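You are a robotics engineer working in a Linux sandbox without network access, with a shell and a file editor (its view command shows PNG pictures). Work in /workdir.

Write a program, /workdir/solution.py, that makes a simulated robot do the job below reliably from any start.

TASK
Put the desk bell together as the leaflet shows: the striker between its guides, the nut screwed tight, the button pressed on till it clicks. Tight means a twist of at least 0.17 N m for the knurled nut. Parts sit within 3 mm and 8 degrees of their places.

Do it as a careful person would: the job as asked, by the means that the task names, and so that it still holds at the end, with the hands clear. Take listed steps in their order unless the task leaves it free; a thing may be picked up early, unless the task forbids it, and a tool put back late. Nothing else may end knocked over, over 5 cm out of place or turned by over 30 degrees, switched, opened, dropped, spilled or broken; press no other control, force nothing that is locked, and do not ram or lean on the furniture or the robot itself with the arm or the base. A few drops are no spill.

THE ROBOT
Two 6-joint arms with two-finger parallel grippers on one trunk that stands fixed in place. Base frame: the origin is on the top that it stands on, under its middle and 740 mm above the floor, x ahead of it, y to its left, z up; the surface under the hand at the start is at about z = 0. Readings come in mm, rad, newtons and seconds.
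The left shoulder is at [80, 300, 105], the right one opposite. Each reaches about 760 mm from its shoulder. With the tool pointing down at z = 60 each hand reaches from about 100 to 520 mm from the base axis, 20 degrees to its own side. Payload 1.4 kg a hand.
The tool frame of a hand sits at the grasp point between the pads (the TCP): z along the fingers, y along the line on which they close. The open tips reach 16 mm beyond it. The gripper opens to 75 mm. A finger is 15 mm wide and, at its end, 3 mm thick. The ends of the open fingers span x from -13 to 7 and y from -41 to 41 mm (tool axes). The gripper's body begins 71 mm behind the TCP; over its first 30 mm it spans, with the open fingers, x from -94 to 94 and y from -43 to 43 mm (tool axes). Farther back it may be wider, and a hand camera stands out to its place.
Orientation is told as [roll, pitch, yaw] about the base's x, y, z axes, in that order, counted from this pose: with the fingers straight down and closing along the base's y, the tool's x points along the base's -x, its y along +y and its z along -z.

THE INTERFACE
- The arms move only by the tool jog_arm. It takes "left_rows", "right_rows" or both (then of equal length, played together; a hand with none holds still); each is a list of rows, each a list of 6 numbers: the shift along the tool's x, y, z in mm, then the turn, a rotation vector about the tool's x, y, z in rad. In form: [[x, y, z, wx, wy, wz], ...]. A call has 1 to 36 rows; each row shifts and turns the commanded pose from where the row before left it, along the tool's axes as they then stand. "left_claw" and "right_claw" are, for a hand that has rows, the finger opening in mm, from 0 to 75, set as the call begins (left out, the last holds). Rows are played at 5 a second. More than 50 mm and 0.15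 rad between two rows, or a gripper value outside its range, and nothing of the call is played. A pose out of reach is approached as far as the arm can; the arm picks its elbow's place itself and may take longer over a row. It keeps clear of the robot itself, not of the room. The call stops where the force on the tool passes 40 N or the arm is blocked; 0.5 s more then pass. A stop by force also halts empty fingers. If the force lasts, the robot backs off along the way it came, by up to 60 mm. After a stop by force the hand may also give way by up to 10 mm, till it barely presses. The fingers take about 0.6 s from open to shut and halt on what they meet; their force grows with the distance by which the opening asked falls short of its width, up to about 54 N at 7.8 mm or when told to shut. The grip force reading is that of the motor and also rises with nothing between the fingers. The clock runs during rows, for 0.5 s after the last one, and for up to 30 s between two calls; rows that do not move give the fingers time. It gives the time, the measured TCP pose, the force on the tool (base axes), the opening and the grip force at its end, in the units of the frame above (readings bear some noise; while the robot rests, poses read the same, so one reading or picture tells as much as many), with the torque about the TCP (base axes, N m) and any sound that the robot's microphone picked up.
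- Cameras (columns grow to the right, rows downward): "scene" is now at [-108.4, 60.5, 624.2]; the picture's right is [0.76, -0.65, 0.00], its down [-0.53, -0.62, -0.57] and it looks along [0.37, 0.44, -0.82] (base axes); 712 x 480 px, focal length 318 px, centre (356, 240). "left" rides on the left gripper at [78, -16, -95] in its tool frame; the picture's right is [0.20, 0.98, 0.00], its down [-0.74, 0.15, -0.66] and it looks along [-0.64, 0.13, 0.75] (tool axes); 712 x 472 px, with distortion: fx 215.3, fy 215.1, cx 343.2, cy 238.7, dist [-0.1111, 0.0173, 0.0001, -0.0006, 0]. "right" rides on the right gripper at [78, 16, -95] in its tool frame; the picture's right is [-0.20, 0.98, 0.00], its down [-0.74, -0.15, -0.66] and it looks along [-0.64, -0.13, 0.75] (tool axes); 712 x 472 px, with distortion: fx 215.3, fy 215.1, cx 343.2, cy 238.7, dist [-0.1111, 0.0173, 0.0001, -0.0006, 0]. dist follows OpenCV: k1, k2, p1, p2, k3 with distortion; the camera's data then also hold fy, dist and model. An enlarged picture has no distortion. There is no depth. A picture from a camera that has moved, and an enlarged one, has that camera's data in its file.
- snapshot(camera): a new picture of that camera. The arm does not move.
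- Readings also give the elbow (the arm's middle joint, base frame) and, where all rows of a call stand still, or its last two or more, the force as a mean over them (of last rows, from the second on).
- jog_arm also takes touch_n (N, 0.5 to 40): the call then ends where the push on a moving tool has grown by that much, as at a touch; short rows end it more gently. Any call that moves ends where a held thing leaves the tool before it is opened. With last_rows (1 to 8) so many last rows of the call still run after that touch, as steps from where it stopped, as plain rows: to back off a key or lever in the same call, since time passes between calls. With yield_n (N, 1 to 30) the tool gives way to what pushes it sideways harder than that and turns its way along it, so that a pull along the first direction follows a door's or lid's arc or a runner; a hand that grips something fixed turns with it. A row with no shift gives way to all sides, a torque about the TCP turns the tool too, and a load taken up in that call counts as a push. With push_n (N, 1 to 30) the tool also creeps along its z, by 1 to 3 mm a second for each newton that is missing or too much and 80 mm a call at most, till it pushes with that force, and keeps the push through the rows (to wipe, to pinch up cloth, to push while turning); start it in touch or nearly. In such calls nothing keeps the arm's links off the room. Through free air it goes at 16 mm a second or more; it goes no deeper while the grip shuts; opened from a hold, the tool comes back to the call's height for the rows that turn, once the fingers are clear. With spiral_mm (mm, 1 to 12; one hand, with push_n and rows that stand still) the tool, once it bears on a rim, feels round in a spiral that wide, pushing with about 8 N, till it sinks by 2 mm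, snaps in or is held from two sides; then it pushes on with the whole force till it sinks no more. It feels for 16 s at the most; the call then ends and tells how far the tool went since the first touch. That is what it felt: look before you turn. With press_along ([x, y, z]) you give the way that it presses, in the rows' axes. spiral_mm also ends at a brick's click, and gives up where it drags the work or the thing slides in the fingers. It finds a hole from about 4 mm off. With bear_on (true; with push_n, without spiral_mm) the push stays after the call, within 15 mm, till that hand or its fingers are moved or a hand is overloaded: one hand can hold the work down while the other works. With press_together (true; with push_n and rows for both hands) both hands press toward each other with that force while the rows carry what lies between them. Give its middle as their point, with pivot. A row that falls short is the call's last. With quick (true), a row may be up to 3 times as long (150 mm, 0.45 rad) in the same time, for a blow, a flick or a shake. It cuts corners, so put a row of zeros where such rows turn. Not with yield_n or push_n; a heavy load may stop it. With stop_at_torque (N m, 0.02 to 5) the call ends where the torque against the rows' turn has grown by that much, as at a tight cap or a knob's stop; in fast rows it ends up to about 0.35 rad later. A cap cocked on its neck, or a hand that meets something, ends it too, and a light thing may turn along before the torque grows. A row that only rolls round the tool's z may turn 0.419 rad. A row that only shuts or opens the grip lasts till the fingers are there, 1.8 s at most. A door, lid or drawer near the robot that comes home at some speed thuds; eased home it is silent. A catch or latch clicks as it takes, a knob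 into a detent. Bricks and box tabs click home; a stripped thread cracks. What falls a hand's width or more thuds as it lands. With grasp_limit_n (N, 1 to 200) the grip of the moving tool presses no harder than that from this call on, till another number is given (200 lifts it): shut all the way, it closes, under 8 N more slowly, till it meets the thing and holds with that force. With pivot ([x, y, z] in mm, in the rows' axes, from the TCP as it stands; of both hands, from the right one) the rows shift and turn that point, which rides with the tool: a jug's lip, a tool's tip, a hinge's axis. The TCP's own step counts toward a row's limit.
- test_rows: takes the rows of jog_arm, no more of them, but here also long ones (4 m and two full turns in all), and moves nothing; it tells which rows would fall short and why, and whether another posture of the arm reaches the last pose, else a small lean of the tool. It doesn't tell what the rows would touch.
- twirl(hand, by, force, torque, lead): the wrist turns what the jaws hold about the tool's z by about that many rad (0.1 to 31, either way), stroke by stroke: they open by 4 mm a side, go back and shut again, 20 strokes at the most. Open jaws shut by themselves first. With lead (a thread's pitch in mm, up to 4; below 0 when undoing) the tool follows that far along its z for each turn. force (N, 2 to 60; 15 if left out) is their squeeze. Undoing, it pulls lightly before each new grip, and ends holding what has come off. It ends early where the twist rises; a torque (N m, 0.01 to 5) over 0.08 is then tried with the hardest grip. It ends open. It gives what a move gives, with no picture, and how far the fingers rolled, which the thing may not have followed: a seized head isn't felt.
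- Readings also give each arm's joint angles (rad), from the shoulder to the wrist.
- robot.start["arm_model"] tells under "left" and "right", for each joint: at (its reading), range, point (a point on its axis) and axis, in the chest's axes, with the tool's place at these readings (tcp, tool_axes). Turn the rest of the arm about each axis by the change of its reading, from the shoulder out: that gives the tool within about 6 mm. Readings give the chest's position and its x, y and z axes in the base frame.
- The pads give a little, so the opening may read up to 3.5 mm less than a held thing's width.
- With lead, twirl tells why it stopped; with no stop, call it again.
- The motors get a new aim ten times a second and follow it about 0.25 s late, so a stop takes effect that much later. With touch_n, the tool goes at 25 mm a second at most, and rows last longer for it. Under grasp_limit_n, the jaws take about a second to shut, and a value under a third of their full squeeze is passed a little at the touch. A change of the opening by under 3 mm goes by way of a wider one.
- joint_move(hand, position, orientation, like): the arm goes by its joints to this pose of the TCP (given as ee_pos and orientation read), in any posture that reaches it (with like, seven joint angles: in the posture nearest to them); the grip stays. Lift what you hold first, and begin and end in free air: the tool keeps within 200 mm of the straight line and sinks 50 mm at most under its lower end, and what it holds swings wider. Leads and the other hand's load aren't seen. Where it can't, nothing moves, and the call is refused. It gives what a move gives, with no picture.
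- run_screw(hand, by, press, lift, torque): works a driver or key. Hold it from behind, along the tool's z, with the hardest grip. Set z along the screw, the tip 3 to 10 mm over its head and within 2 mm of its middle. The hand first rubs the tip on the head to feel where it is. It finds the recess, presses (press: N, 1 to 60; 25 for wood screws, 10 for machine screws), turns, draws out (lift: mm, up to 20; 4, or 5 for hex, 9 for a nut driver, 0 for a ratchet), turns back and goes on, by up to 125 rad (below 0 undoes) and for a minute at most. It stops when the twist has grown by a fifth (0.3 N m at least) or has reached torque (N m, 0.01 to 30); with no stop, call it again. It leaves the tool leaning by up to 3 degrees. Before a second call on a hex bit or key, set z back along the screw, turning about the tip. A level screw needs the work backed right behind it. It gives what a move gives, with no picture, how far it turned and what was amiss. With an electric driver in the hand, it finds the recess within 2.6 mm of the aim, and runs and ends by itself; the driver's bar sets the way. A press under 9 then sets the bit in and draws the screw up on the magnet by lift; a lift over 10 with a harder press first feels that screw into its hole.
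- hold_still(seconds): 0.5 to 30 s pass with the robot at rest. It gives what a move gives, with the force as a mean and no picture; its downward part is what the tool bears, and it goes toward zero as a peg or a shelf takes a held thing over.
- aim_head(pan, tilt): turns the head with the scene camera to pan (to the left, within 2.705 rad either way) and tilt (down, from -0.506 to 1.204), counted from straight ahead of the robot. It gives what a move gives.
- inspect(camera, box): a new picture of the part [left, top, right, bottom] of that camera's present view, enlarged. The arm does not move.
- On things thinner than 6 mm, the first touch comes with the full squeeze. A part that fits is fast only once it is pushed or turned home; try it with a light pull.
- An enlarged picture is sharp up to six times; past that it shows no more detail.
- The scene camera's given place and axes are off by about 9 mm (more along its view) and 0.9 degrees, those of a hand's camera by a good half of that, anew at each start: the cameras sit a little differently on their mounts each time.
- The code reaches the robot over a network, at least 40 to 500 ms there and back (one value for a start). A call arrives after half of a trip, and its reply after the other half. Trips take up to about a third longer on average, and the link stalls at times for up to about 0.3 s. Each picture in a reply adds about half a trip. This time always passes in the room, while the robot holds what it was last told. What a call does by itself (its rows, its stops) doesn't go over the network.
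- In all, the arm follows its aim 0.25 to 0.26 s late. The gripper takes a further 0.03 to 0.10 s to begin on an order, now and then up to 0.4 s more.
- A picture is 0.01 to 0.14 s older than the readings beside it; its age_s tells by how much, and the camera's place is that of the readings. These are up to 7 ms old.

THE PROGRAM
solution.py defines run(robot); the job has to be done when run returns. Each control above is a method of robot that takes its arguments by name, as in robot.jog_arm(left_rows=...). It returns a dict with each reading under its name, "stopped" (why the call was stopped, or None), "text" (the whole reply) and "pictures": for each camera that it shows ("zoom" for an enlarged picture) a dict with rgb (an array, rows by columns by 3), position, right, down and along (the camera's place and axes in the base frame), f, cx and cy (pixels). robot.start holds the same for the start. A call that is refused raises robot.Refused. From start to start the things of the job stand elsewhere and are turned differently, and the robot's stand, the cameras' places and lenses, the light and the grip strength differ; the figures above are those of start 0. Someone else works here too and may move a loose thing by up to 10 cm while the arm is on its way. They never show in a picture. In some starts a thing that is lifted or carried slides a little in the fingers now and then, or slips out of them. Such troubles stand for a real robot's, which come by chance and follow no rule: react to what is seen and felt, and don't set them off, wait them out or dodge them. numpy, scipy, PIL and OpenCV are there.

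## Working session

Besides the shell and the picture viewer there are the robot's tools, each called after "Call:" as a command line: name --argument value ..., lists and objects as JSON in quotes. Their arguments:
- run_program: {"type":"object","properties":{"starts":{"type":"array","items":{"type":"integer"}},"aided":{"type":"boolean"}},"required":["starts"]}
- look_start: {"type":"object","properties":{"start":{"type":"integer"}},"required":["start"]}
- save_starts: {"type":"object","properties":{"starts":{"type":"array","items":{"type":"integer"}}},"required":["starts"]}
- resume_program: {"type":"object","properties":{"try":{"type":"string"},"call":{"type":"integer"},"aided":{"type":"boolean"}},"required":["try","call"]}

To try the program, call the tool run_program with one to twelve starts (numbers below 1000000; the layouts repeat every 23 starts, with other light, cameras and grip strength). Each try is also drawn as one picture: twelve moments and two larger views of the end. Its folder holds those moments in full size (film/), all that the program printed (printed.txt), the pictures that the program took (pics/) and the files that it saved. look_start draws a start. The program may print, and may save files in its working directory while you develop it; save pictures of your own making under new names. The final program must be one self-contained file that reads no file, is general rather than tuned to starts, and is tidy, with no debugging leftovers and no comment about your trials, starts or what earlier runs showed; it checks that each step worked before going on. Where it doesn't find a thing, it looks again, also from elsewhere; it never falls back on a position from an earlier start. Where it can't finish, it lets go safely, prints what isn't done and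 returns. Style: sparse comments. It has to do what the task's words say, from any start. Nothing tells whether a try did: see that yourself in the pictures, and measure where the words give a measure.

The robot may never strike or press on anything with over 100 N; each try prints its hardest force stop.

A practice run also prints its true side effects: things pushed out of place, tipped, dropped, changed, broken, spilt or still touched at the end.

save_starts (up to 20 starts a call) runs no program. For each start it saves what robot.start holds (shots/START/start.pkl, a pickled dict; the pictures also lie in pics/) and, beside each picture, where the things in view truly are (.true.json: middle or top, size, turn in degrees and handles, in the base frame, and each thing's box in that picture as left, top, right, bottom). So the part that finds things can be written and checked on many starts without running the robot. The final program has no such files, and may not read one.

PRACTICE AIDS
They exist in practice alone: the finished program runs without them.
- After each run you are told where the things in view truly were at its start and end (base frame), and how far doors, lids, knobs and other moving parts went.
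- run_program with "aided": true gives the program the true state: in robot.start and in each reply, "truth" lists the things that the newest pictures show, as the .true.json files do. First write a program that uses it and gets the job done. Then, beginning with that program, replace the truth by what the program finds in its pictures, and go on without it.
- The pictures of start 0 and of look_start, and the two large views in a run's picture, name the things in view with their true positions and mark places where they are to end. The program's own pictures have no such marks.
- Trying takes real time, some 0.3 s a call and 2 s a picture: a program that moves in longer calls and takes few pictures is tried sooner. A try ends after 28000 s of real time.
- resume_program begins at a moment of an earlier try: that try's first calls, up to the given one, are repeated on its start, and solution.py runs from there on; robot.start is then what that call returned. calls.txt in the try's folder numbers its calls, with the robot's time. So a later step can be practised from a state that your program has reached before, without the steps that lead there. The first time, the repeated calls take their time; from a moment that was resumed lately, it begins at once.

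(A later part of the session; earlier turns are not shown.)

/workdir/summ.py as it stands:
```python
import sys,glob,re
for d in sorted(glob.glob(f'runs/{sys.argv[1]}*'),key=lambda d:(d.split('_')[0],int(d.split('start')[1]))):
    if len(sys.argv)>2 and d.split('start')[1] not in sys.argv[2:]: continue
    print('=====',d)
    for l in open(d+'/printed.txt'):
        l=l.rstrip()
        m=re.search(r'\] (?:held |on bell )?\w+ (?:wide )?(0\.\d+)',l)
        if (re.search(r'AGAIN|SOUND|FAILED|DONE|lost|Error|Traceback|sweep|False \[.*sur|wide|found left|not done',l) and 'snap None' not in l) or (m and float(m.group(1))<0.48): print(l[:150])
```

Call:
run_program --starts '[231,234,238,244,252,235]'

```text
start 231: the program ran to its end; ended at 753 s after 525 calls; force stops 0; side effects: none; picture: runs/050_start231/film.png
truly, at the start (base frame, mm): bell foot middle [280.0, 373.0, 28.0], turned -81.0 degrees; bell striker middle [419.0, 412.0, 8.0], turned 60.0 degrees; bell spacer middle [530.0, 391.0, 11.0], turned -171.0 degrees; fibre washer middle [490.0, 491.0, 16.0], turned -152.0 degrees; bell gong middle [242.0, 221.0, 14.0], turned 153.0 degrees; knurled nut middle [311.0, 278.0, 5.0], turned -50.0 degrees; bell button middle [144.0, 317.0, 6.0], turned -152.0 degrees; bell parts board middle [534.0, 515.0, 13.0], turned -152.0 degrees
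truly, at the end (base frame, mm): bell foot middle [279.0, 374.0, 28.0], turned -84.0 degrees; bell striker middle [281.0, 366.0, 20.0], turned -84.0 degrees; bell spacer middle [280.0, 373.0, 28.0], turned 104.0 degrees; bell gong middle [280.0, 374.0, 31.0], turned -82.0 degrees; bell plunger middle [279.0, 374.0, 48.0], turned -87.0 degrees; knurled nut middle [279.0, 374.0, 50.0], turned 39.0 degrees; bell button middle [280.0, 374.0, 75.0], turned -76.0 degrees; bell parts board middle [536.0, 516.0, 13.0], turned -152.0 degrees; bell leaflet middle [606.0, 225.0, 133.0], turned -130.0 degrees
07  2.47  1.13  1.42  0.24]
 701.0 [165] button 0.865 True [135.16 318.15  -0.04] -123.750 moved [-0.44  1.2  -0.03] sur 8.838 scale 0.993
 703.6 [166] button 0.893 True [135.05 318.05  -0.06] -123.750 moved [-0.11 -0.11 -0.02] sur 0.901 scale 0.995
 706.2 [167] button 0.744 True [135.06 318.09  -0.08] -123.750 moved [ 0.01  0.05 -0.02] sur 0.987 scale 0.995
 706.2 miss [-1.   -0.2   0.76] 0.725
 706.2 before [ 0.75 -0.74  0.76]
 709.1 shut 14.800 36.700
 709.1 [168] held button 0.817 d [ 0.18  0.6  -0.19] [ 0.2  0.1 -0. ] y -0.016 scale 0.999
 711.9 [169] held button 0.852 d [-0.01 -0.1  -0.48] [0.1  0.17 0.  ] y 0.076 scale 0.996
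 721.2 [170] held button 0.862 d [-0.06  0.03 -0.22] [ 0.31  0.12 -0.  ] y -0.009 scale 0.998
 721.2 [171] foot 0.881 True [270.8  375.81   0.09] -81.405 moved [-1.32  2.52  0.17] sur 4.311 scale 1.003
 724.3 [172] held button 0.890 d [ 0.01 -0.03 -0.05] [ 0.23  0.05 -0.  ] y -0.008 scale 1.000
 724.3 [173] foot 0.872 True [270.75 375.64   0.14] -81.405 moved [-0.05 -0.17  0.06] sur 2.704 scale 1.003
 724.3 aside [0.48 1.23] gap 4.452 lean [-0.01 -0.04]
 729.6 centred [0.06 0.03]
 729.6 [174] held button 0.898 d [-0.03  0.02  0.01] [0.05 0.03 0.  ] y -0.031 scale 1.000
 729.6 [175] foot 0.866 True [270.75 375.38   0.19] -81.405 moved [-0.   -0.26  0.05] sur 6.229 scale 1.004
 729.6 aside [ 0.29 -0.27] gap 3.835 lean [-0.12 -0.59]
 731.7 [176] held button 0.891 d [-0.01 -0.01 -0.1 ] [ 0.07 -0.01 -0.  ] y -0.020 scale 0.999
 731.7 [177] foot 0.851 True [270.48 375.47   0.2 ] -81.405 moved [-0.27  0.09  0.01] sur 2.155 scale 1.001
 731.7 entered [ 0.27 -1.04 -6.43] [-0.8, -2.0, 1.1]
 733.6 SOUND/STOP jog_arm snap None
 733.6 press 6 [1.6, -2.3, 3.3] [-1.28 -0.54 67.02] True
 735.9 [178] held button 0.887 d [-0.    0.02 -0.02] [ 0.15 -0.01 -0.  ] y -0.057 scale 1.000
 735.9 [179] foot 0.858 True [270.4  374.91   0.22] -81.405 moved [-0.08 -0.55  0.02] sur 1.865 scale 1.002
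 735.9 seated [-0.71 -0.13 67.9 ] 69 [0.9, 0.4, 0.4]
 740.0 [180] foot 0.876 True [270.51 374.8    0.24] -81.405 moved [ 0.1  -0.11  0.02] sur 2.948 scale 1.002
 740.0 [181] on bell button 0.895 [-0.36 -0.08 66.41] [-0.34  0.09 67.41] [-0.33 -0.44 -0.  ]
 748.8 [182] foot 0.746 True [270.27 374.12   0.21] -81.405 moved [-0.24 -0.69 -0.03] sur 5.307 scale 0.998
 748.8 [183] foot 0.751 True [270.28 374.08   0.2 ] -81.405 moved [ 0.01 -0.04 -0.01] sur 1.113 scale 0.998
 748.8 [184] on bell button 0.817 [-0.23 -0.11 69.22] [-0.86  1.23 66.35] [-0.75 -0.45  0.  ]
DONE

start 234: the program ran to its end; ended at 719 s after 566 calls; force stops 0; side effects: none; picture: runs/050_start234/film.png
truly, at the start (base frame, mm): bell foot middle [406.0, 314.0, 28.0], turned 146.0 degrees; bell striker middle [445.0, 419.0, 8.0], turned -57.0 degrees; bell spacer middle [330.0, 610.0, 11.0], turned 2.0 degrees; bell gong middle [266.0, 244.0, 14.0], turned -13.0 degrees; knurled nut middle [224.0, 367.0, 5.0], turned 73.0 degrees; bell button middle [109.0, 219.0, 6.0], turned 23.0 degrees; bell leaflet middle [631.0, 203.0, 133.0], turned -133.0 degrees; bell parts board middle [557.0, 476.0, 13.0], turned -118.0 degrees
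truly, at the end (base frame, mm): bell foot middle [405.0, 313.0, 28.0], turned 143.0 degrees; bell striker middle [399.0, 318.0, 20.0], turned 138.0 degrees; bell spacer middle [405.0, 314.0, 28.0], turned 36.0 degrees; bell gong middle [405.0, 314.0, 31.0], turned 44.0 degrees; knurled nut middle [405.0, 313.0, 50.0], turned 106.0 degrees; bell button middle [405.0, 314.0, 75.0], turned 135.0 degrees; bell leaflet middle [631.0, 203.0, 133.0], turned -133.0 degrees; bell parts board middle [557.0, 476.0, 13.0], turned -119.0 degrees
 bell plunger 0.844 [ 0.15  0.09 19.6 ] [-0.26  0.73 20.  ] [ 0.07  0.08 -0.  ]
checkpoint beforebutton after call 502
 673.5 [162] button 0.850 True [106.04 215.15  -0.  ] -0.001 moved [17.36  8.86 -0.  ] sur 0.002 scale 1.000
 673.5 grip button -0.420 16 False [ 0.6  -0.03  2.47  1.09  1.41  0.38]
 680.7 [163] button 0.790 True [106.69 215.9    0.  ] 168.749 moved [0.65 0.75 0.  ] sur 5.173 scale 1.003
 682.8 [164] button 0.814 True [106.71 215.93   0.01] 168.749 moved [0.02 0.03 0.01] sur 0.356 scale 1.003
 685.0 [165] button 0.845 True [106.7  215.85   0.03] 168.749 moved [-0.01 -0.08  0.01] sur 0.755 scale 1.005
 685.0 miss [ 0.98 -0.99 -0.79] -0.775
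 685.0 before [-1.15  0.79 -0.79]
 687.5 shut 14.800 35.300
 687.5 [166] held button 0.806 d [ 0.01 -0.8   0.96] [-0.13 -0.2   0.  ] y 0.032 scale 1.006
 689.9 [167] held button 0.855 d [0.05 0.04 0.18] [0.2  0.03 0.  ] y 0.049 scale 1.001
 696.5 [168] held button 0.814 d [ 0.06 -0.02  0.19] [-0.27 -0.21  0.  ] y 0.082 scale 1.001
 696.5 [169] foot 0.761 True [403.52 312.79   0.07] 145.099 moved [-1.27  0.22  0.15] sur 2.099 scale 1.003
 699.1 [170] held button 0.826 d [-0.02  0.    0.03] [-0.01 -0.   -0.  ] y 0.101 scale 1.000
 699.1 [171] foot 0.772 True [403.49 312.22   0.09] 145.099 moved [-0.03 -0.57  0.02] sur 8.984 scale 1.002
 699.1 aside [ 0.7  -0.97] gap 5.378 lean [ 0.18 -0.24]
 702.5 centred [0.09 0.09]
 702.5 [172] held button 0.864 d [0.06 0.02 0.12] [-0.04 -0.11 -0.  ] y 0.086 scale 1.001
 702.5 [173] foot 0.760 True [403.44 312.34   0.1 ] 145.099 moved [-0.06  0.11  0.01] sur 3.555 scale 1.001
 702.5 aside [0.02 0.42] gap 6.634 lean [-0.03  0.58]
 704.3 [174] held button 0.918 d [0.04 0.04 0.13] [0.07 0.   0.  ] y 0.059 scale 1.001
 704.3 [175] foot 0.807 True [403.21 312.31   0.11] 145.099 moved [-0.22 -0.02  0.01] sur 0.911 scale 1.001
 704.3 entered [-0.05  0.83 -5.1 ] [-2.3, -0.9, 0.5]
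 705.9 press 6 [0.2, -0.3, 2.0] [ 0.86 -0.3  68.93] False
 706.9 SOUND/STOP jog_arm snap None
 706.9 press 11 [0.2, -1.5, 8.5] [ 1.16 -1.15 66.65] True
 708.8 [176] held button 0.925 d [0.03 0.03 0.18] [-0.15  0.07  0.  ] y 0.045 scale 1.001
 708.8 [177] foot 0.814 True [403.1  312.49   0.11] 145.099 moved [-0.12  0.17  0.01] sur 0.427 scale 1.001
 708.8 seated [ 0.65 -0.23 67.75] 69 [-0.2, 0.3, 0.8]
 712.6 [178] foot 0.866 True [403.06 312.31   0.12] 145.099 moved [-0.03 -0.18  0.  ] sur 2.326 scale 1.001
 712.6 [179] on bell button 0.940 [-0.04 -0.29 69.4 ] [ 0.53 -0.31 67.5 ] [ 0.42 -0.15 -0.  ]
DONE

start 238: the program ran to its end; ended at 696 s after 553 calls; force stops 0; side effects: none; picture: runs/050_start238/film.png
truly, at the start (base frame, mm): bell foot middle [221.0, 127.0, 28.0], turned 98.0 degrees; bell striker middle [299.0, 369.0, 8.0], turned 177.0 degrees; bell spacer middle [363.0, 449.0, 11.0], turned -25.0 degrees; fibre washer middle [310.0, 279.0, 16.0], turned -153.0 degrees; bell gong middle [148.0, 241.0, 14.0], turned 55.0 degrees; bell plunger middle [398.0, 325.0, 36.0], turned -153.0 degrees; knurled nut middle [115.0, 70.0, 5.0], turned 23.0 degrees; bell button middle [-8.0, 249.0, 6.0], turned -35.0 degrees; bell parts board middle [354.0, 302.0, 13.0], turned -153.0 degrees; bell leaflet middle [357.0, -45.0, 133.0], turned -147.0 degrees
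truly, at the end (base frame, mm): bell foot middle [220.0, 128.0, 28.0], turned 96.0 degrees; bell striker middle [219.0, 134.0, 20.0], turned 94.0 degrees; bell spacer middle [220.0, 127.0, 28.0], turned 169.0 degrees; fibre washer middle [220.0, 128.0, 41.0], turned 56.0 degrees; bell gong middle [220.0, 128.0, 31.0], turned -114.0 degrees; bell plunger middle [220.0, 128.0, 48.0], turned -112.0 degrees; knurled nut middle [220.0, 128.0, 50.0], turned -55.0 degrees; bell button middle [220.0, 128.0, 75.0], turned 163.0 degrees; bell leaflet middle [357.0, -45.0, 133.0], turned -147.0 degrees; bell parts board middle [357.0, 303.0, 13.0], turned -153.0 degrees
proached as far as the arm can: row 2 (row 2: the arm would meet the robot's body; short by 4.0 mm and 0.035 rad)"]
 649.3 [165] button 0.838 True [ -7.08 244.    -0.06] 56.250 moved [ 0.02  0.02 -0.01] sur 0.254 scale 0.997
 649.3 miss [ 1.09  2.95 -5.93] -0.719
 650.2 TEXT jog_arm ["left hand out of reach, approached as far as the arm can: row 1 (row 1: the arm would meet the robot's body; short by 3.0 mm and 0.035 rad)"]
 651.0 [166] button 0.852 True [ -7.06 244.03  -0.07] 56.250 moved [ 0.02  0.03 -0.01] sur 0.207 scale 0.997
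 651.0 before [ 3.06  0.72 -6.  ]
 653.7 shut 14.500 37.900
 653.7 [167] held button 0.851 d [ 0.45 -1.   -0.17] [-0.16 -0.56  0.  ] y 0.181 scale 0.998
 656.2 [168] held button 0.929 d [-0.06  0.03  0.09] [-0.18 -0.04 -0.  ] y 0.134 scale 1.001
 669.5 [169] held button 0.911 d [-0.08  0.12  0.34] [0.32 0.65 0.  ] y 0.024 scale 1.003
 669.5 [170] foot 0.890 True [227.15 126.89  -0.02] 97.344 moved [0.34 0.65 0.15] sur 2.090 scale 0.999
 672.0 [171] held button 0.915 d [-0.01 -0.01  0.17] [-0.06  0.39 -0.  ] y 0.072 scale 1.001
 672.0 [172] foot 0.851 True [227.29 126.71   0.02] 97.344 moved [ 0.14 -0.17  0.04] sur 4.076 scale 1.002
 672.0 aside [1.27 0.38] gap 4.456 lean [ 0.01 -0.38]
 676.6 centred [ 0.15 -0.03]
 676.6 [173] held button 0.909 d [-0.   -0.01 -0.04] [ 0.01  0.17 -0.  ] y 0.100 scale 1.000
 676.6 [174] foot 0.893 True [227.13 126.49   0.04] 97.344 moved [-0.15 -0.22  0.02] sur 5.224 scale 1.000
 676.6 aside [-0.18 -0.4 ] gap 2.820 lean [-0.57 -1.03]
 678.4 [175] held button 0.910 d [-0.04  0.04  0.03] [-0.1   0.17 -0.  ] y 0.057 scale 1.000
 678.4 [176] foot 0.796 True [227.14 126.36   0.03] 97.344 moved [ 0.01 -0.13 -0.01] sur 0.949 scale 0.999
 678.4 entered [ 0.79  0.67 -5.49] [-1.4, -0.2, 1.2]
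 679.9 press 6 [-0.2, -1.3, 3.0] [ 1.97  0.31 68.17] False
 680.8 press 11 [0.8, -0.8, 7.8] [ 2.15 -0.44 66.4 ] False
 681.8 press 16 [0.6, -1.5, 14.1] [ 2.44 -0.35 65.34] False
 682.8 SOUND/STOP jog_arm snap None
 682.8 press 20 [0.1, -1.1, 17.8] [ 2.2  -0.33 65.03] True
 684.7 [177] held button 0.889 d [ 0.03 -0.01 -0.05] [ 0.   -0.36 -0.  ] y 0.068 scale 1.000
 684.7 [178] foot 0.813 True [227.04 126.78   0.03] 97.344 moved [-0.11  0.42  0.  ] sur 1.161 scale 1.000
 684.7 seated [ 0.65 -0.35 67.52] 69 [1.3, -0.9, -0.7]
 688.4 [179] foot 0.873 True [226.96 126.79   0.03] 97.344 moved [-0.08  0.01  0.  ] sur 1.233 scale 1.000
 688.4 [180] on bell button 0.900 [-0.1   0.02 70.38] [-0.07  0.5  67.47] [-0.   0.4  0. ]
DONE

start 244: the program ran to its end; ended at 812 s after 493 calls; force stops 0; side effects: none; picture: runs/050_start244/film.png
truly, at the start (base frame, mm): bell foot middle [112.0, 118.0, 28.0], turned -159.0 degrees; bell striker middle [1.0, 240.0, 8.0], turned 149.0 degrees; bell spacer middle [103.0, 468.0, 11.0], turned 17.0 degrees; fibre washer middle [244.0, 266.0, 16.0], turned -74.0 degrees; bell gong middle [224.0, 23.0, 14.0], turned 39.0 degrees; bell plunger middle [217.0, 362.0, 36.0], turned -74.0 degrees; knurled nut middle [143.0, 23.0, 5.0], turned 119.0 degrees; bell button middle [101.0, -37.0, 6.0], turned 113.0 degrees; bell leaflet middle [436.0, 237.0, 133.0], turned -101.0 degrees; bell parts board middle [230.0, 315.0, 13.0], turned -74.0 degrees; printer hood middle [215.0, -550.0, 40.0], turned -90.0 degrees
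truly, at the end (base frame, mm): bell foot middle [112.0, 119.0, 28.0], turned -162.0 degrees; fibre washer middle [113.0, 118.0, 41.0], turned 97.0 degrees; bell gong middle [113.0, 118.0, 31.0], turned -98.0 degrees; bell plunger middle [112.0, 119.0, 48.0], turned 90.0 degrees; knurled nut middle [112.0, 119.0, 50.0], turned -28.0 degrees; bell button middle [112.0, 119.0, 75.0], turned 32.0 degrees; printer hood middle [215.0, -550.0, 40.0], turned -90.0 degrees; bell parts board middle [231.0, 315.0, 13.0], turned -75.0 degrees; bell leaflet middle [436.0, 237.0, 133.0], turned -101.0 degrees
6 20.03] [-0.03  0.08  0.  ]
checkpoint beforebutton after call 449
 753.5 [142] button 0.802 True [ 90.57 -38.58  -0.  ] 0.001 moved [-0.86 -1.3  -0.  ] sur 0.034 scale 0.999
 753.5 grip button 0 16 False [ 1.49  0.49  1.65  1.01  1.57 -0.08]
 757.1 [143] button 0.575 True [ 90.96 -38.33  -0.05] 90.001 moved [ 0.38  0.25 -0.04] sur 3.536 scale 0.992
 760.0 [144] button 0.574 True [ 91.09 -38.68  -0.06] 90.001 moved [ 0.13 -0.35 -0.01] sur 1.739 scale 0.994
 763.1 [145] button 0.664 True [ 91.16 -38.42  -0.03] 90.001 moved [0.07 0.26 0.03] sur 2.462 scale 1.010
 763.1 miss [ 0.53 -0.44 -0.01] 0.528
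 763.1 before [-0.49 -0.53 -0.01]
 766.2 shut 14.800 37.800
 766.2 [146] held button 0.732 d [0.74 0.81 1.19] [0.28 1.16 0.  ] y 0.093 scale 1.012
 769.4 [147] held button 0.844 d [-0.54 -0.17 -0.99] [-0.09 -0.12  0.  ] y 0.360 scale 0.991
 777.8 [148] held button 0.910 d [-0.08 -0.01  0.08] [ 0.04  0.08 -0.  ] y 0.272 scale 1.000
 777.8 [149] foot 0.775 True [104.63 118.25   0.08] -159.439 moved [-0.06 -0.32 -0.02] sur 1.618 scale 1.003
 781.3 [150] held button 0.928 d [0.05 0.   0.09] [-0.09  0.06 -0.  ] y 0.272 scale 1.001
 781.3 [151] foot 0.772 True [104.82 118.32   0.09] -159.439 moved [0.19 0.07 0.01] sur 1.029 scale 1.001
 781.3 aside [0.66 0.6 ] gap 4.631 lean [-0.02  0.3 ]
 790.2 centred [ 0.16 -0.17]
 790.2 [152] held button 0.897 d [0.04 0.01 0.07] [-0.02 -0.03 -0.  ] y 0.277 scale 1.001
 790.2 [153] foot 0.765 True [104.66 118.4    0.12] -159.439 moved [-0.16  0.08  0.03] sur 3.921 scale 1.002
 790.2 aside [-0.13 -0.11] gap 5.492 lean [-0.58  0.09]
 792.7 [154] held button 0.937 d [0.12 0.02 0.14] [-0.02 -0.12 -0.  ] y 0.268 scale 1.002
 792.7 [155] foot 0.756 True [104.39 118.74   0.17] -159.439 moved [-0.27  0.34  0.05] sur 4.711 scale 1.004
 792.7 entered [-0.6  -0.94 -5.71] [0.2, 1.6, -0.5]
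 794.9 press 6 [0.6, -0.2, 1.6] [ 1.34 -1.1  67.95] False
 796.1 press 11 [0.5, -0.3, 6.2] [ 2.75 -0.82 65.94] False
 797.3 SOUND/STOP jog_arm snap None
 797.3 press 16 [0.5, -0.2, 16.3] [ 2.64 -0.66 65.38] True
 799.8 [156] held button 0.944 d [0.08 0.01 0.12] [0.02 0.   0.  ] y 0.274 scale 1.001
 799.8 [157] foot 0.755 True [104.46 118.75   0.17] -159.439 moved [0.07 0.02 0.  ] sur 0.056 scale 1.000
 799.8 seated [ 1.47  0.58 66.85] 69 [0.5, -1.1, 1.6]
 804.9 [158] foot 0.771 True [104.43 118.66   0.18] -159.439 moved [-0.03 -0.09  0.01] sur 0.499 scale 1.000
 804.9 [159] on bell button 0.925 [-0.02 -0.27 68.2 ] [ 0.31 -0.32 67.64] [-0.11 -0.02  0.  ]
DONE

start 252: the program ran to its end; ended at 359 s after 313 calls; force stops 0; side effects: none; picture: runs/050_start252/film.png
truly, at the start (base frame, mm): bell foot middle [430.0, 633.0, 28.0], turned 26.0 degrees; bell striker middle [342.0, 380.0, 8.0], turned 75.0 degrees; bell spacer middle [261.0, 423.0, 11.0], turned 35.0 degrees; fibre washer middle [491.0, 336.0, 16.0], turned -123.0 degrees; bell gong middle [270.0, 297.0, 14.0], turned 64.0 degrees; knurled nut middle [230.0, 161.0, 5.0], turned -53.0 degrees; bell button middle [291.0, 180.0, 6.0], turned -136.0 degrees; bell parts board middle [519.0, 378.0, 13.0], turned -123.0 degrees
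truly, at the end (base frame, mm): bell foot middle [429.0, 632.0, 28.0], turned 26.0 degrees; bell striker middle [437.0, 635.0, 20.0], turned 26.0 degrees; bell spacer middle [429.0, 632.0, 28.0], turned 162.0 degrees; bell gong middle [430.0, 632.0, 31.0], turned -146.0 degrees; bell plunger middle [546.0, 420.0, 36.0], turned -123.0 degrees; knurled nut middle [429.0, 632.0, 55.0], turned 158.0 degrees; bell button middle [291.0, 180.0, 6.0], turned -136.0 degrees; bell parts board middle [519.0, 378.0, 13.0], turned -123.0 degrees
2.7 [104] held nut 0.685 d [ 0.1  -0.02  0.13] [ 0.04  0.29 -0.  ] y -0.010 scale 1.001
 312.7 [105] foot 0.799 True [425.17 635.26   0.05] 25.767 moved [-0.86  0.69 -0.03] sur 2.680 scale 1.002
 315.2 [106] held nut 0.681 d [-0.07  0.05 -0.13] [-0.35 -0.02  0.  ] y -0.043 scale 0.999
 315.2 [107] foot 0.809 True [426.93 634.02   0.04] 25.767 moved [ 1.76 -1.24 -0.01] sur 0.651 scale 1.001
 315.2 aside [0.43 0.39] gap 2.722 lean [0.16 0.32]
 330.1 centred [0.32 0.76]
 330.1 [108] held nut 0.688 d [0.06 0.01 0.03] [ 0.29 -0.05  0.  ] y -0.063 scale 1.000
 330.1 [109] foot 0.791 True [426.71 634.31   0.04] 25.767 moved [-0.22  0.3   0.01] sur 5.537 scale 1.000
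 330.1 aside [-0.27  1.37] gap 1.612 lean [-0.1  0.3]
 335.0 centred [-0.19 -0.02]
 335.0 [110] held nut 0.687 d [0.07 0.01 0.12] [-0.16 -0.11  0.  ] y -0.067 scale 1.001
 335.0 [111] foot 0.754 True [426.3  634.1    0.03] 25.767 moved [-0.4  -0.21 -0.01] sur 15.886 scale 0.999
 335.0 aside [-0.67 -0.37] gap 1.111 lean [0.03 0.02]
 342.4 centred [-0.07 -0.24]
 342.4 [112] held nut 0.678 d [0.05 0.   0.08] [ 0.22  0.07 -0.  ] y -0.051 scale 1.001
 342.4 [113] foot 0.789 True [426.44 634.25   0.02] 25.767 moved [ 0.13  0.14 -0.01] sur 4.245 scale 0.999
 342.4 aside [0.2  0.22] gap 1.144 lean [ 0.19 -0.14]
 344.1 [114] held nut 0.702 d [-0.05  0.04 -0.06] [ 0.37 -0.24  0.  ] y -0.078 scale 1.000
 344.1 [115] foot 0.715 True [426.22 633.98   0.06] 25.767 moved [-0.22 -0.27  0.03] sur 8.638 scale 1.002
 344.1 entered [ 0.02  0.11 -5.04] [-4.6, -4.5, -0.8]
 344.1 [116] held nut 0.687 d [-0.03 -0.02 -0.02] [ 0.22 -0.01  0.  ] y -0.069 scale 1.000
 344.1 [117] foot 0.698 True [426.25 633.97   0.07] 25.767 moved [ 0.03 -0.01  0.02] sur 2.302 scale 1.002
 344.1 seated [ 0.1   0.15 49.86] 45 [-4.6, -4.5, -0.8]
 348.7 [118] foot 0.660 True [426.46 633.85   0.05] 25.767 moved [ 0.21 -0.11 -0.02] sur 4.488 scale 0.998
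 348.7 [119] on bell nut 0.714 [-0.02 -0.03 49.64] [-0.13  0.05 49.39] [ 0.12 -0.11  0.  ]
 350.4 sweep 0.250 2.000
 350.4 AGAIN a pose is out of reach
 352.6 sweep 0.250 2.000
 352.6 AGAIN a pose is out of reach
 352.6 sweep 0.250 2.000
 352.6 AGAIN a pose is out of reach
 352.6 sweep 0.250 2.000
 352.6 AGAIN a pose is out of reach
 352.6 sweep 0.250 2.000
 352.6 AGAIN a pose is out of reach
 352.6 sweep 0.250 2.000
 352.6 AGAIN a pose is out of reach
 352.6 sweep 0.250 2.000
 352.6 AGAIN a pose is out of reach
 352.6 sweep 0.250 2.000
 352.6 AGAIN a pose is out of reach
FAILED a pose is out of reach

start 235: the program ran to its end; ended at 866 s after 565 calls; force stops 0; side effects: none; picture: runs/050_start235/film.png
truly, at the start (base frame, mm): bell foot middle [257.0, 363.0, 28.0], turned -12.0 degrees; bell striker middle [418.0, 524.0, 8.0], turned 160.0 degrees; bell spacer middle [468.0, 331.0, 11.0], turned -111.0 degrees; fibre washer middle [541.0, 447.0, 16.0], turned -112.0 degrees; bell gong middle [394.0, 283.0, 14.0], turned -27.0 degrees; bell plunger middle [578.0, 539.0, 36.0], turned -112.0 degrees; knurled nut middle [209.0, 231.0, 5.0], turned -144.0 degrees; bell button middle [137.0, 335.0, 6.0], turned 11.0 degrees; bell parts board middle [559.0, 494.0, 13.0], turned -112.0 degrees
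truly, at the end (base frame, mm): bell foot middle [256.0, 363.0, 28.0], turned -15.0 degrees; bell striker middle [263.0, 361.0, 20.0], turned -17.0 degrees; bell gong middle [257.0, 363.0, 31.0], turned 52.0 degrees; bell plunger middle [256.0, 363.0, 48.0], turned 180.0 degrees; knurled nut middle [256.0, 363.0, 50.0], turned -55.0 degrees; bell button middle [256.0, 363.0, 75.0], turned 77.0 degrees; bell parts board middle [559.0, 494.0, 13.0], turned -112.0 degrees; bell leaflet middle [607.0, 212.0, 133.0], turned -121.0 degrees
97 337.19  -0.1 ] -112.500 moved [ 0.02  0.08 -0.02] sur 2.086 scale 0.994
 808.1 [172] button 0.704 True [150.95 337.24  -0.12] -112.500 moved [-0.02  0.05 -0.02] sur 0.900 scale 0.995
 808.1 miss [-1.92 -0.8   0.03] 1.461
 814.9 [173] button 0.679 True [150.7  337.37  -0.14] -112.500 moved [-0.24  0.12 -0.02] sur 9.160 scale 0.994
 814.9 miss [-0.81 -0.71 -0.66] 0.483
 814.9 before [ 0.99 -0.49 -0.66]
 817.7 shut 14.900 33.500
 817.7 [174] held button 0.595 d [0.66 1.53 4.23] [ 0.05  0.27 -0.  ] y -0.500 scale 1.036
 820.8 [175] held button 0.852 d [-0.59 -0.38 -2.64] [0.07 0.76 0.  ] y 0.130 scale 0.979
 829.7 [176] held button 0.880 d [-0.09 -0.19 -1.7 ] [ 0.24 -0.45  0.  ] y 0.112 scale 0.987
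 829.7 [177] foot 0.840 True [271.08 366.17   0.15] -11.801 moved [-0.39  1.21  0.09] sur 7.730 scale 1.006
 832.9 [178] held button 0.897 d [-0.08 -0.07 -1.03] [ 0.33 -0.11  0.  ] y 0.034 scale 0.992
 832.9 [179] foot 0.855 True [270.74 365.98   0.22] -11.801 moved [-0.34 -0.2   0.07] sur 6.003 scale 1.004
 832.9 aside [0.39 0.81] gap 4.012 lean [-0.1  -0.37]
 843.5 centred [ 0.22 -0.19]
 843.5 [180] held button 0.899 d [-0.02 -0.1  -0.76] [ 0.2  -0.06 -0.  ] y 0.036 scale 0.994
 843.5 [181] foot 0.894 True [270.66 365.65   0.26] -11.801 moved [-0.08 -0.33  0.04] sur 7.576 scale 1.003
 843.5 aside [ 0.07 -0.76] gap 2.781 lean [-0.21 -0.96]
 845.9 centred [ 0.11 -0.19]
 845.9 [182] held button 0.903 d [-0.04 -0.08 -0.6 ] [0.13 0.02 0.  ] y 0.038 scale 0.995
 845.9 [183] foot 0.920 True [270.63 365.53   0.28] -11.801 moved [-0.03 -0.12  0.02] sur 2.992 scale 1.002
 845.9 aside [ 0.05 -0.36] gap 2.829 lean [-0.31 -0.91]
 848.2 [184] held button 0.886 d [-0.06 -0.07 -0.59] [0.1  0.13 0.  ] y 0.051 scale 0.995
 848.2 [185] foot 0.861 True [270.77 365.89   0.3 ] -11.801 moved [0.14 0.36 0.02] sur 3.779 scale 1.002
 848.2 entered [-0.44 -0.3  -3.78] [-0.7, 0.3, 1.2]
 850.2 press 6 [1.1, 0.6, 3.0] [-2.61  0.82 69.22] False
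 851.4 SOUND/STOP jog_arm snap None
 851.4 press 11 [2.4, -0.3, 7.0] [-2.4   0.79 67.75] True
 853.8 [186] held button 0.875 d [-0.03 -0.04 -0.42] [ 0.06 -0.06 -0.  ] y 0.036 scale 0.997
 853.8 [187] foot 0.870 True [270.47 365.75   0.34] -11.801 moved [-0.3  -0.14  0.03] sur 2.560 scale 1.003
 853.8 seated [-0.63  0.54 68.4 ] 69 [1.4, -0.6, -0.1]
 858.4 [188] foot 0.814 True [270.42 365.63   0.37] -11.801 moved [-0.05 -0.12  0.04] sur 2.997 scale 1.004
 858.4 [189] on bell button 0.851 [ 0.21 -0.36 69.84] [-0.14 -0.55 67.69] [-0.07  0.31 -0.  ]
DONE
```

```bash
cd /workdir && python summ.py 050 | cut -c1-170; for s in 231 234 238 244 235; do echo == $s; grep -E "twists|regrip" runs/050_start$s/printed.txt | cut -c1-190; done
```

```text
===== runs/050_start231
 251.6 [71] gong 0.377 False [239.71 228.07   0.  ] -0.001 moved [0. 0. 0.] sur 0.341 scale 0.880
 251.6 [72] gong 0.406 False [239.71 228.07   0.  ] -0.001 moved [0. 0. 0.] sur 62.611 scale 0.947
 251.6 AGAIN the gong is not where it was
 251.6 found left gong 0.639 [230.69 219.78  -0.  ] 0.001
 323.2 [89] held gong 0.473 d [-1.71 -0.18 -1.67] [ 0.19 -0.16  0.  ] y 0.018 scale 0.983
 323.2 [90] held gong wide 0.542 d [-4.75 -3.72 -7.51] [-0.25 -0.1   0.  ] y 3.513 scale 0.937
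 323.2 AGAIN the gong did not go down
 331.6 [92] held gong 0.389 d [2.69 2.14 4.31] [-0.73 -0.57  0.  ] y 1.390 scale 1.038
 331.6 [93] held gong 0.359 d [0.72 1.95 3.1 ] [-0.7   0.43 -0.  ] y 1.576 scale 1.022
 331.6 [94] held gong wide 0.823 d [4.85 3.77 7.4 ] [ 0.61  0.09 -0.  ] y -0.226 scale 1.067
 343.7 [102] held gong 0.468 d [-1.82 -0.08 -1.84] [-0.82  0.06 -0.  ] y -0.119 scale 0.982
 405.5 sweep 0 4.000
 654.3 [149] plunger 0.444 True [569.92 540.98   8.07] -157.500 moved [2.5  1.19 0.08] sur 27.340 scale 1.000
DONE
===== runs/050_start234
 368.5 sweep 0 4.000
DONE
===== runs/050_start235
 348.8 sweep 0 4.000
DONE
===== runs/050_start238
 182.8 [55] held washer 0.398 d [1.85 0.71 2.28] [ 0.67  0.35 -0.  ] y -0.029 scale 1.023
 182.8 [56] held washer wide 0.679 d [1.25 0.91 1.1 ] [ 5.76 -0.56  0.  ] y -0.221 scale 1.013
 225.9 [71] gong 0.155 False [152.31 241.11  -0.01] 179.999 moved [0. 0. 0.] sur 0.221 scale 0.976
 225.9 [72] gong 0.227 False [152.31 241.11  -0.01] 179.999 moved [0. 0. 0.] sur 0.221 scale 0.900
 225.9 AGAIN the gong is not where it was
 228.3 found left gong 0.615 [210.25 264.13  -0.  ] -0.002
 329.5 sweep 0 4.000
 588.3 [140] held plunger 0.391 d [-2.25 -0.74 -3.95] [-0.34 -0.09 -0.  ] y 0.971 scale 0.967
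 588.3 [141] held plunger wide 0.579 d [-4.24 -0.31  5.61] [-2.01  1.04 -0.  ] y 0.549 scale 1.014
 592.2 [142] held plunger 0.369 d [-0.96  0.33  0.68] [-0.44  0.16  0.  ] y 0.191 scale 1.000
 592.2 [143] held plunger wide 0.600 d [  0.79   0.01 -11.53] [ 1.28 -1.92 -0.03] y 0.936 scale 0.937
DONE
===== runs/050_start244
  97.2 found left spacer 0.818 [ 90.41 473.74  -0.  ] -0.001
 409.4 sweep 0 4.000
DONE
===== runs/050_start252
 145.0 [42] held spacer wide 0.592 d [0.25 0.13 0.64] [-0.09  0.22  0.  ] y -0.245 scale 1.005
 149.0 [46] held spacer wide 0.635 d [-0.05 -0.01 -0.16] [ 0.24  0.11 -0.  ] y -0.230 scale 0.999
 244.7 aside [-1.04  1.14] gap 0.132 lean [-0.14  0.07]
 282.0 [96] nut 0.137 False [225.44 159.37   0.02] 123.749 moved [0. 0. 0.] sur 0.603 scale 1.031
 282.0 [97] nut 0.176 False [225.44 159.37   0.02] 123.749 moved [0. 0. 0.] sur 0.603 scale 0.923
 282.0 AGAIN the nut is not where it was
 284.5 found left nut 0.722 [195.52 117.22   0.  ] 0.002
 350.4 sweep 0.250 2.000
 350.4 AGAIN a pose is out of reach
 352.6 sweep 0.250 2.000
 352.6 AGAIN a pose is out of reach
 352.6 sweep 0.250 2.000
 352.6 AGAIN a pose is out of reach
 352.6 sweep 0.250 2.000
 352.6 AGAIN a pose is out of reach
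 352.6 sweep 0.250 2.000
 352.6 AGAIN a pose is out of reach
 352.6 sweep 0.250 2.000
 352.6 AGAIN a pose is out of reach
 352.6 sweep 0.250 2.000
 352.6 AGAIN a pose is out of reach
 352.6 sweep 0.250 2.000
 352.6 AGAIN a pose is out of reach
FAILED a pose is out of reach
== 231
 420.9 regrip [-0.83 -1.13 -1.57] [ 0.01 -0.48 -0.72]
 435.5 twists [0, -0.01, 0.1, 0.06, 0.11, 0.09, 0.12] [1.0, 0.7, 17.6] 22.800
 454.1 regrip [ 2.28  0.23 -0.32] [-0.27  0.24 -0.66]
 468.9 twists [0, -0.03, 0.06, 0.06, 0.13, 0.08, 0.1] [1.1, -0.3, 17.6] 23.600
 487.3 regrip [1.51 0.14 0.21] [-0.12 -0.5   0.09]
 502.1 twists [0, 0.04, 0.06, 0.05, 0.05, 0.1, 0.09] [3.1, 0.2, 17.5] 23.200
 520.5 regrip [ 0.85 -1.04  0.36] [ 0.35 -0.33  0.07]
 535.2 twists [0, 0.01, 0.11, 0.1, 0.06, 0.09, 0.1] [1.4, 0.7, 17.5] 22.800
 553.7 regrip [ 2.17  0.33 -0.23] [ 0.27 -0.05 -0.58]
 568.4 twists [0, -0.07, 0.06, 0.09, 0.08, 0.05, 0.11] [0.9, 0.7, 17.7] 23.600
 586.9 regrip [ 0.47 -0.55 -0.15] [ 0.16  0.3  -0.18]
 608.3 twists [0, -0.01, 0.04, 0.07, 0.03, 0.05, 0.07, 0.07, 0.1, 0.09, 0.1, 0.05, 0.09, 0.09, 0.08, 0.03] [0.9, 1.9, 17.0] 23.200
 626.8 regrip [ 0.35 -0.8   0.2 ] [-0.01 -0.12  0.14]
 638.6 twists [0, -0.09, 0.04, 0.05, 0.08, 0.18, 0.33, 0.29, 0.53] [-2.9, 0.1, 15.9] 22.800
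== 234
 381.4 regrip [-0.88 -0.13 -1.15] [-0.26 -0.07 -0.81]
 395.2 twists [0, 0.01, 0.07, 0.06, 0.06, 0.1, 0.08] [3.1, 0.3, 18.2] 23.100
 415.3 regrip [-1.23 -1.89  0.54] [ 0.23  0.43 -0.19]
 429.0 twists [0, 0.02, 0.04, 0.11, 0.09, 0.03, 0.05] [2.0, 0.3, 18.8] 23.400
 446.2 regrip [-1.32 -1.96  0.63] [ 0.47 -0.16  0.42]
 459.9 twists [0, -0.03, 0.06, 0.07, 0.06, 0.06, 0.08] [2.6, 1.0, 19.2] 23.700
 478.7 regrip [-1.49 -1.76  1.26] [-0.01  0.15  1.11]
 492.6 twists [0, -0.01, 0.11, 0.1, 0.19, 0.18, 0.15] [1.5, 0.5, 18.4] 22.900
 512.5 regrip [-0.93  0.03  0.84] [-0.15  0.17  1.08]
 526.1 twists [0, 0.0, 0.08, 0.08, 0.11, 0.08, 0.08] [1.3, -0.7, 18.1] 23.600
 548.8 regrip [-1.24 -0.23  0.65] [-0.06  0.42  0.25]
 567.9 twists [0, 0.02, 0.08, 0.07, 0.06, 0.06, 0.1, 0.06, 0.04, 0.08, 0.06, 0.09, 0.05, 0.05, 0.05, 0.09] [3.3, 0.1, 18.8] 23.600
 589.1 regrip [-2.27 -1.18  0.13] [-0.23  0.42 -0.21]
 598.9 twists [0, -0.01, 0.08, 0.11, 0.18, 0.23, 0.28, 0.33, 0.43] [-1.4, 0.4, 19.2] 22.900
== 238
 350.9 regrip [-3.82 -0.27 -0.78] [ 0.27  0.13 -0.91]
 364.5 twists [0, 0.0, 0.08, 0.09, 0.07, 0.06, 0.08] [1.5, -2.4, 18.1] 23.000
 384.1 regrip [ 2.72 -0.49 -0.61] [-0.59 -0.2  -0.81]
 397.8 twists [0, 0.03, 0.08, 0.06, 0.06, 0.09, 0.06] [2.3, -2.5, 19.7] 23.500
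 414.6 regrip [ 0.9   0.18 -0.08] [ 0.16 -0.21  0.21]
 428.2 twists [0, 0.01, 0.09, 0.05, 0.06, 0.07, 0.07] [1.0, -2.2, 18.7] 23.800
 449.1 regrip [ 1.59  0.91 -1.58] [ 0.46 -0.29 -0.04]
 462.8 twists [0, -0.01, 0.09, 0.04, 0.06, 0.04, 0.08] [1.2, -2.2, 17.8] 23.000
 481.1 regrip [-0.35  0.9  -0.94] [-0.43 -0.13 -1.53]
 499.9 twists [0, -0.08, 0.07, 0.09, 0.06, 0.04, 0.05, 0.06, 0.08, 0.07, 0.04, 0.05, 0.09, 0.11, 0.05, 0.08] [1.8, -3.2, 19.2] 23.500
 518.2 regrip [ 0.77  0.57 -1.9 ] [ 0.25 -0.48 -0.74]
 537.0 twists [0, 0.05, 0.06, 0.08, 0.05, 0.09, 0.06, 0.04, 0.02, 0.03, 0.06, 0.07, 0.07, 0.03, 0.06, 0.06] [1.9, -0.9, 18.7] 23.500
 558.2 regrip [ 1.11  0.88 -1.29] [ 0.37  0.14 -1.32]
 568.7 twists [0, 0.01, 0.06, 0.06, 0.13, 0.22, 0.26, 0.34, 0.38, 0.48] [-0.8, 2.7, 16.5] 23.000
== 244
 430.7 regrip [-0.27  1.41 -1.11] [ 0.08 -0.41 -0.79]
 446.2 twists [0, 0.02, 0.08, 0.07, 0.09, 0.09, 0.07] [1.9, -1.7, 18.6] 23.700
 477.1 regrip [-0.64 -1.71 -0.19] [-0.16  0.41 -0.54]
 492.4 twists [0, 0.03, 0.07, 0.04, 0.1, 0.06, 0.11] [0.8, -2.0, 18.3] 23.000
 515.2 regrip [-2.07 -1.01 -0.56] [-0.2  -0.35 -0.74]
 530.6 twists [0, -0.02, 0.08, 0.06, 0.06, 0.11, 0.1] [0.7, -1.4, 18.2] 23.500
 551.7 regrip [-1.24 -0.42 -0.8 ] [-0.06  0.19 -1.24]
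 567.4 twists [0, -0.04, 0.04, 0.1, 0.06, 0.13, 0.1] [0.3, -0.7, 19.3] 23.700
 586.8 regrip [-0.67 -0.53 -0.36] [ 0.14 -0.06 -0.66]
 609.8 twists [0, -0.04, 0.06, 0.05, 0.06, 0.04, 0.04, 0.09, 0.11, 0.1, 0.04, 0.04, 0.07, 0.06, 0.06, 0.11] [0.2, -0.8, 19.8] 23.000
 629.1 regrip [-1.88 -0.37 -0.28] [-0.6   0.28 -0.56]
 651.9 twists [0, -0.03, 0.07, 0.06, 0.1, 0.09, 0.08, 0.08, 0.1, 0.09, 0.03, 0.07, 0.09, 0.06, 0.11, 0.1] [0.7, -0.8, 18.9] 23.700
 673.3 regrip [-1.35 -0.64 -0.33] [-0.14  0.04 -0.94]
 686.4 twists [0, 0.02, 0.06, 0.05, 0.11, 0.23, 0.31, 0.27, 0.38, 0.47] [1.7, 2.3, 17.0] 23.700
== 235
 365.0 regrip [-1.96 -0.89 -0.99] [ 0.03  0.56 -0.76]
 380.1 twists [0, 0.03, 0.07, 0.05, 0.06, 0.03, 0.12] [2.3, -0.1, 19.4] 23.800
 399.4 regrip [1.36 2.03 0.91] [-0.19  0.4   1.11]
 414.5 twists [0, 0.02, 0.08, 0.07, 0.07, 0.15, 0.14] [2.5, -0.6, 18.5] 22.800
 436.6 regrip [1.05 0.15 0.71] [ 0.3  -0.46  0.71]
 451.9 twists [0, 0.01, 0.1, 0.07, 0.03, 0.04, 0.1] [1.1, 0.0, 19.2] 23.400
 472.6 regrip [ 1.52  0.86 -0.17] [-0.48 -0.19 -0.27]
 487.8 twists [0, -0.01, 0.05, 0.09, 0.08, 0.04, 0.06] [2.8, 0.2, 18.8] 23.800
 506.8 regrip [0.35 0.88 0.3 ] [-0.58  0.02  0.32]
 529.3 twists [0, 0.05, 0.08, 0.06, 0.08, 0.1, 0.08, 0.07, 0.03, 0.08, 0.06, 0.06, 0.09, 0.08, 0.09, 0.11] [1.7, 0.5, 19.4] 22.800
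 550.0 regrip [-0.68  1.55 -0.13] [ 0.26 -0.16  0.27]
 572.2 twists [0, -0.04, 0.09, 0.11, 0.09, 0.07, 0.08, 0.06, 0.06, 0.08, 0.0, 0.03, 0.09, 0.01, 0.07, 0.06] [0.5, -0.5, 18.3] 23.800
 591.0 regrip [0.09 1.9  0.06] [-0.21 -0.24  0.36]
 603.6 twists [0, 0.03, 0.07, 0.08, 0.1, 0.23, 0.32, 0.34, 0.37, 0.49] [-1.6, 0.6, 18.9] 23.400
```

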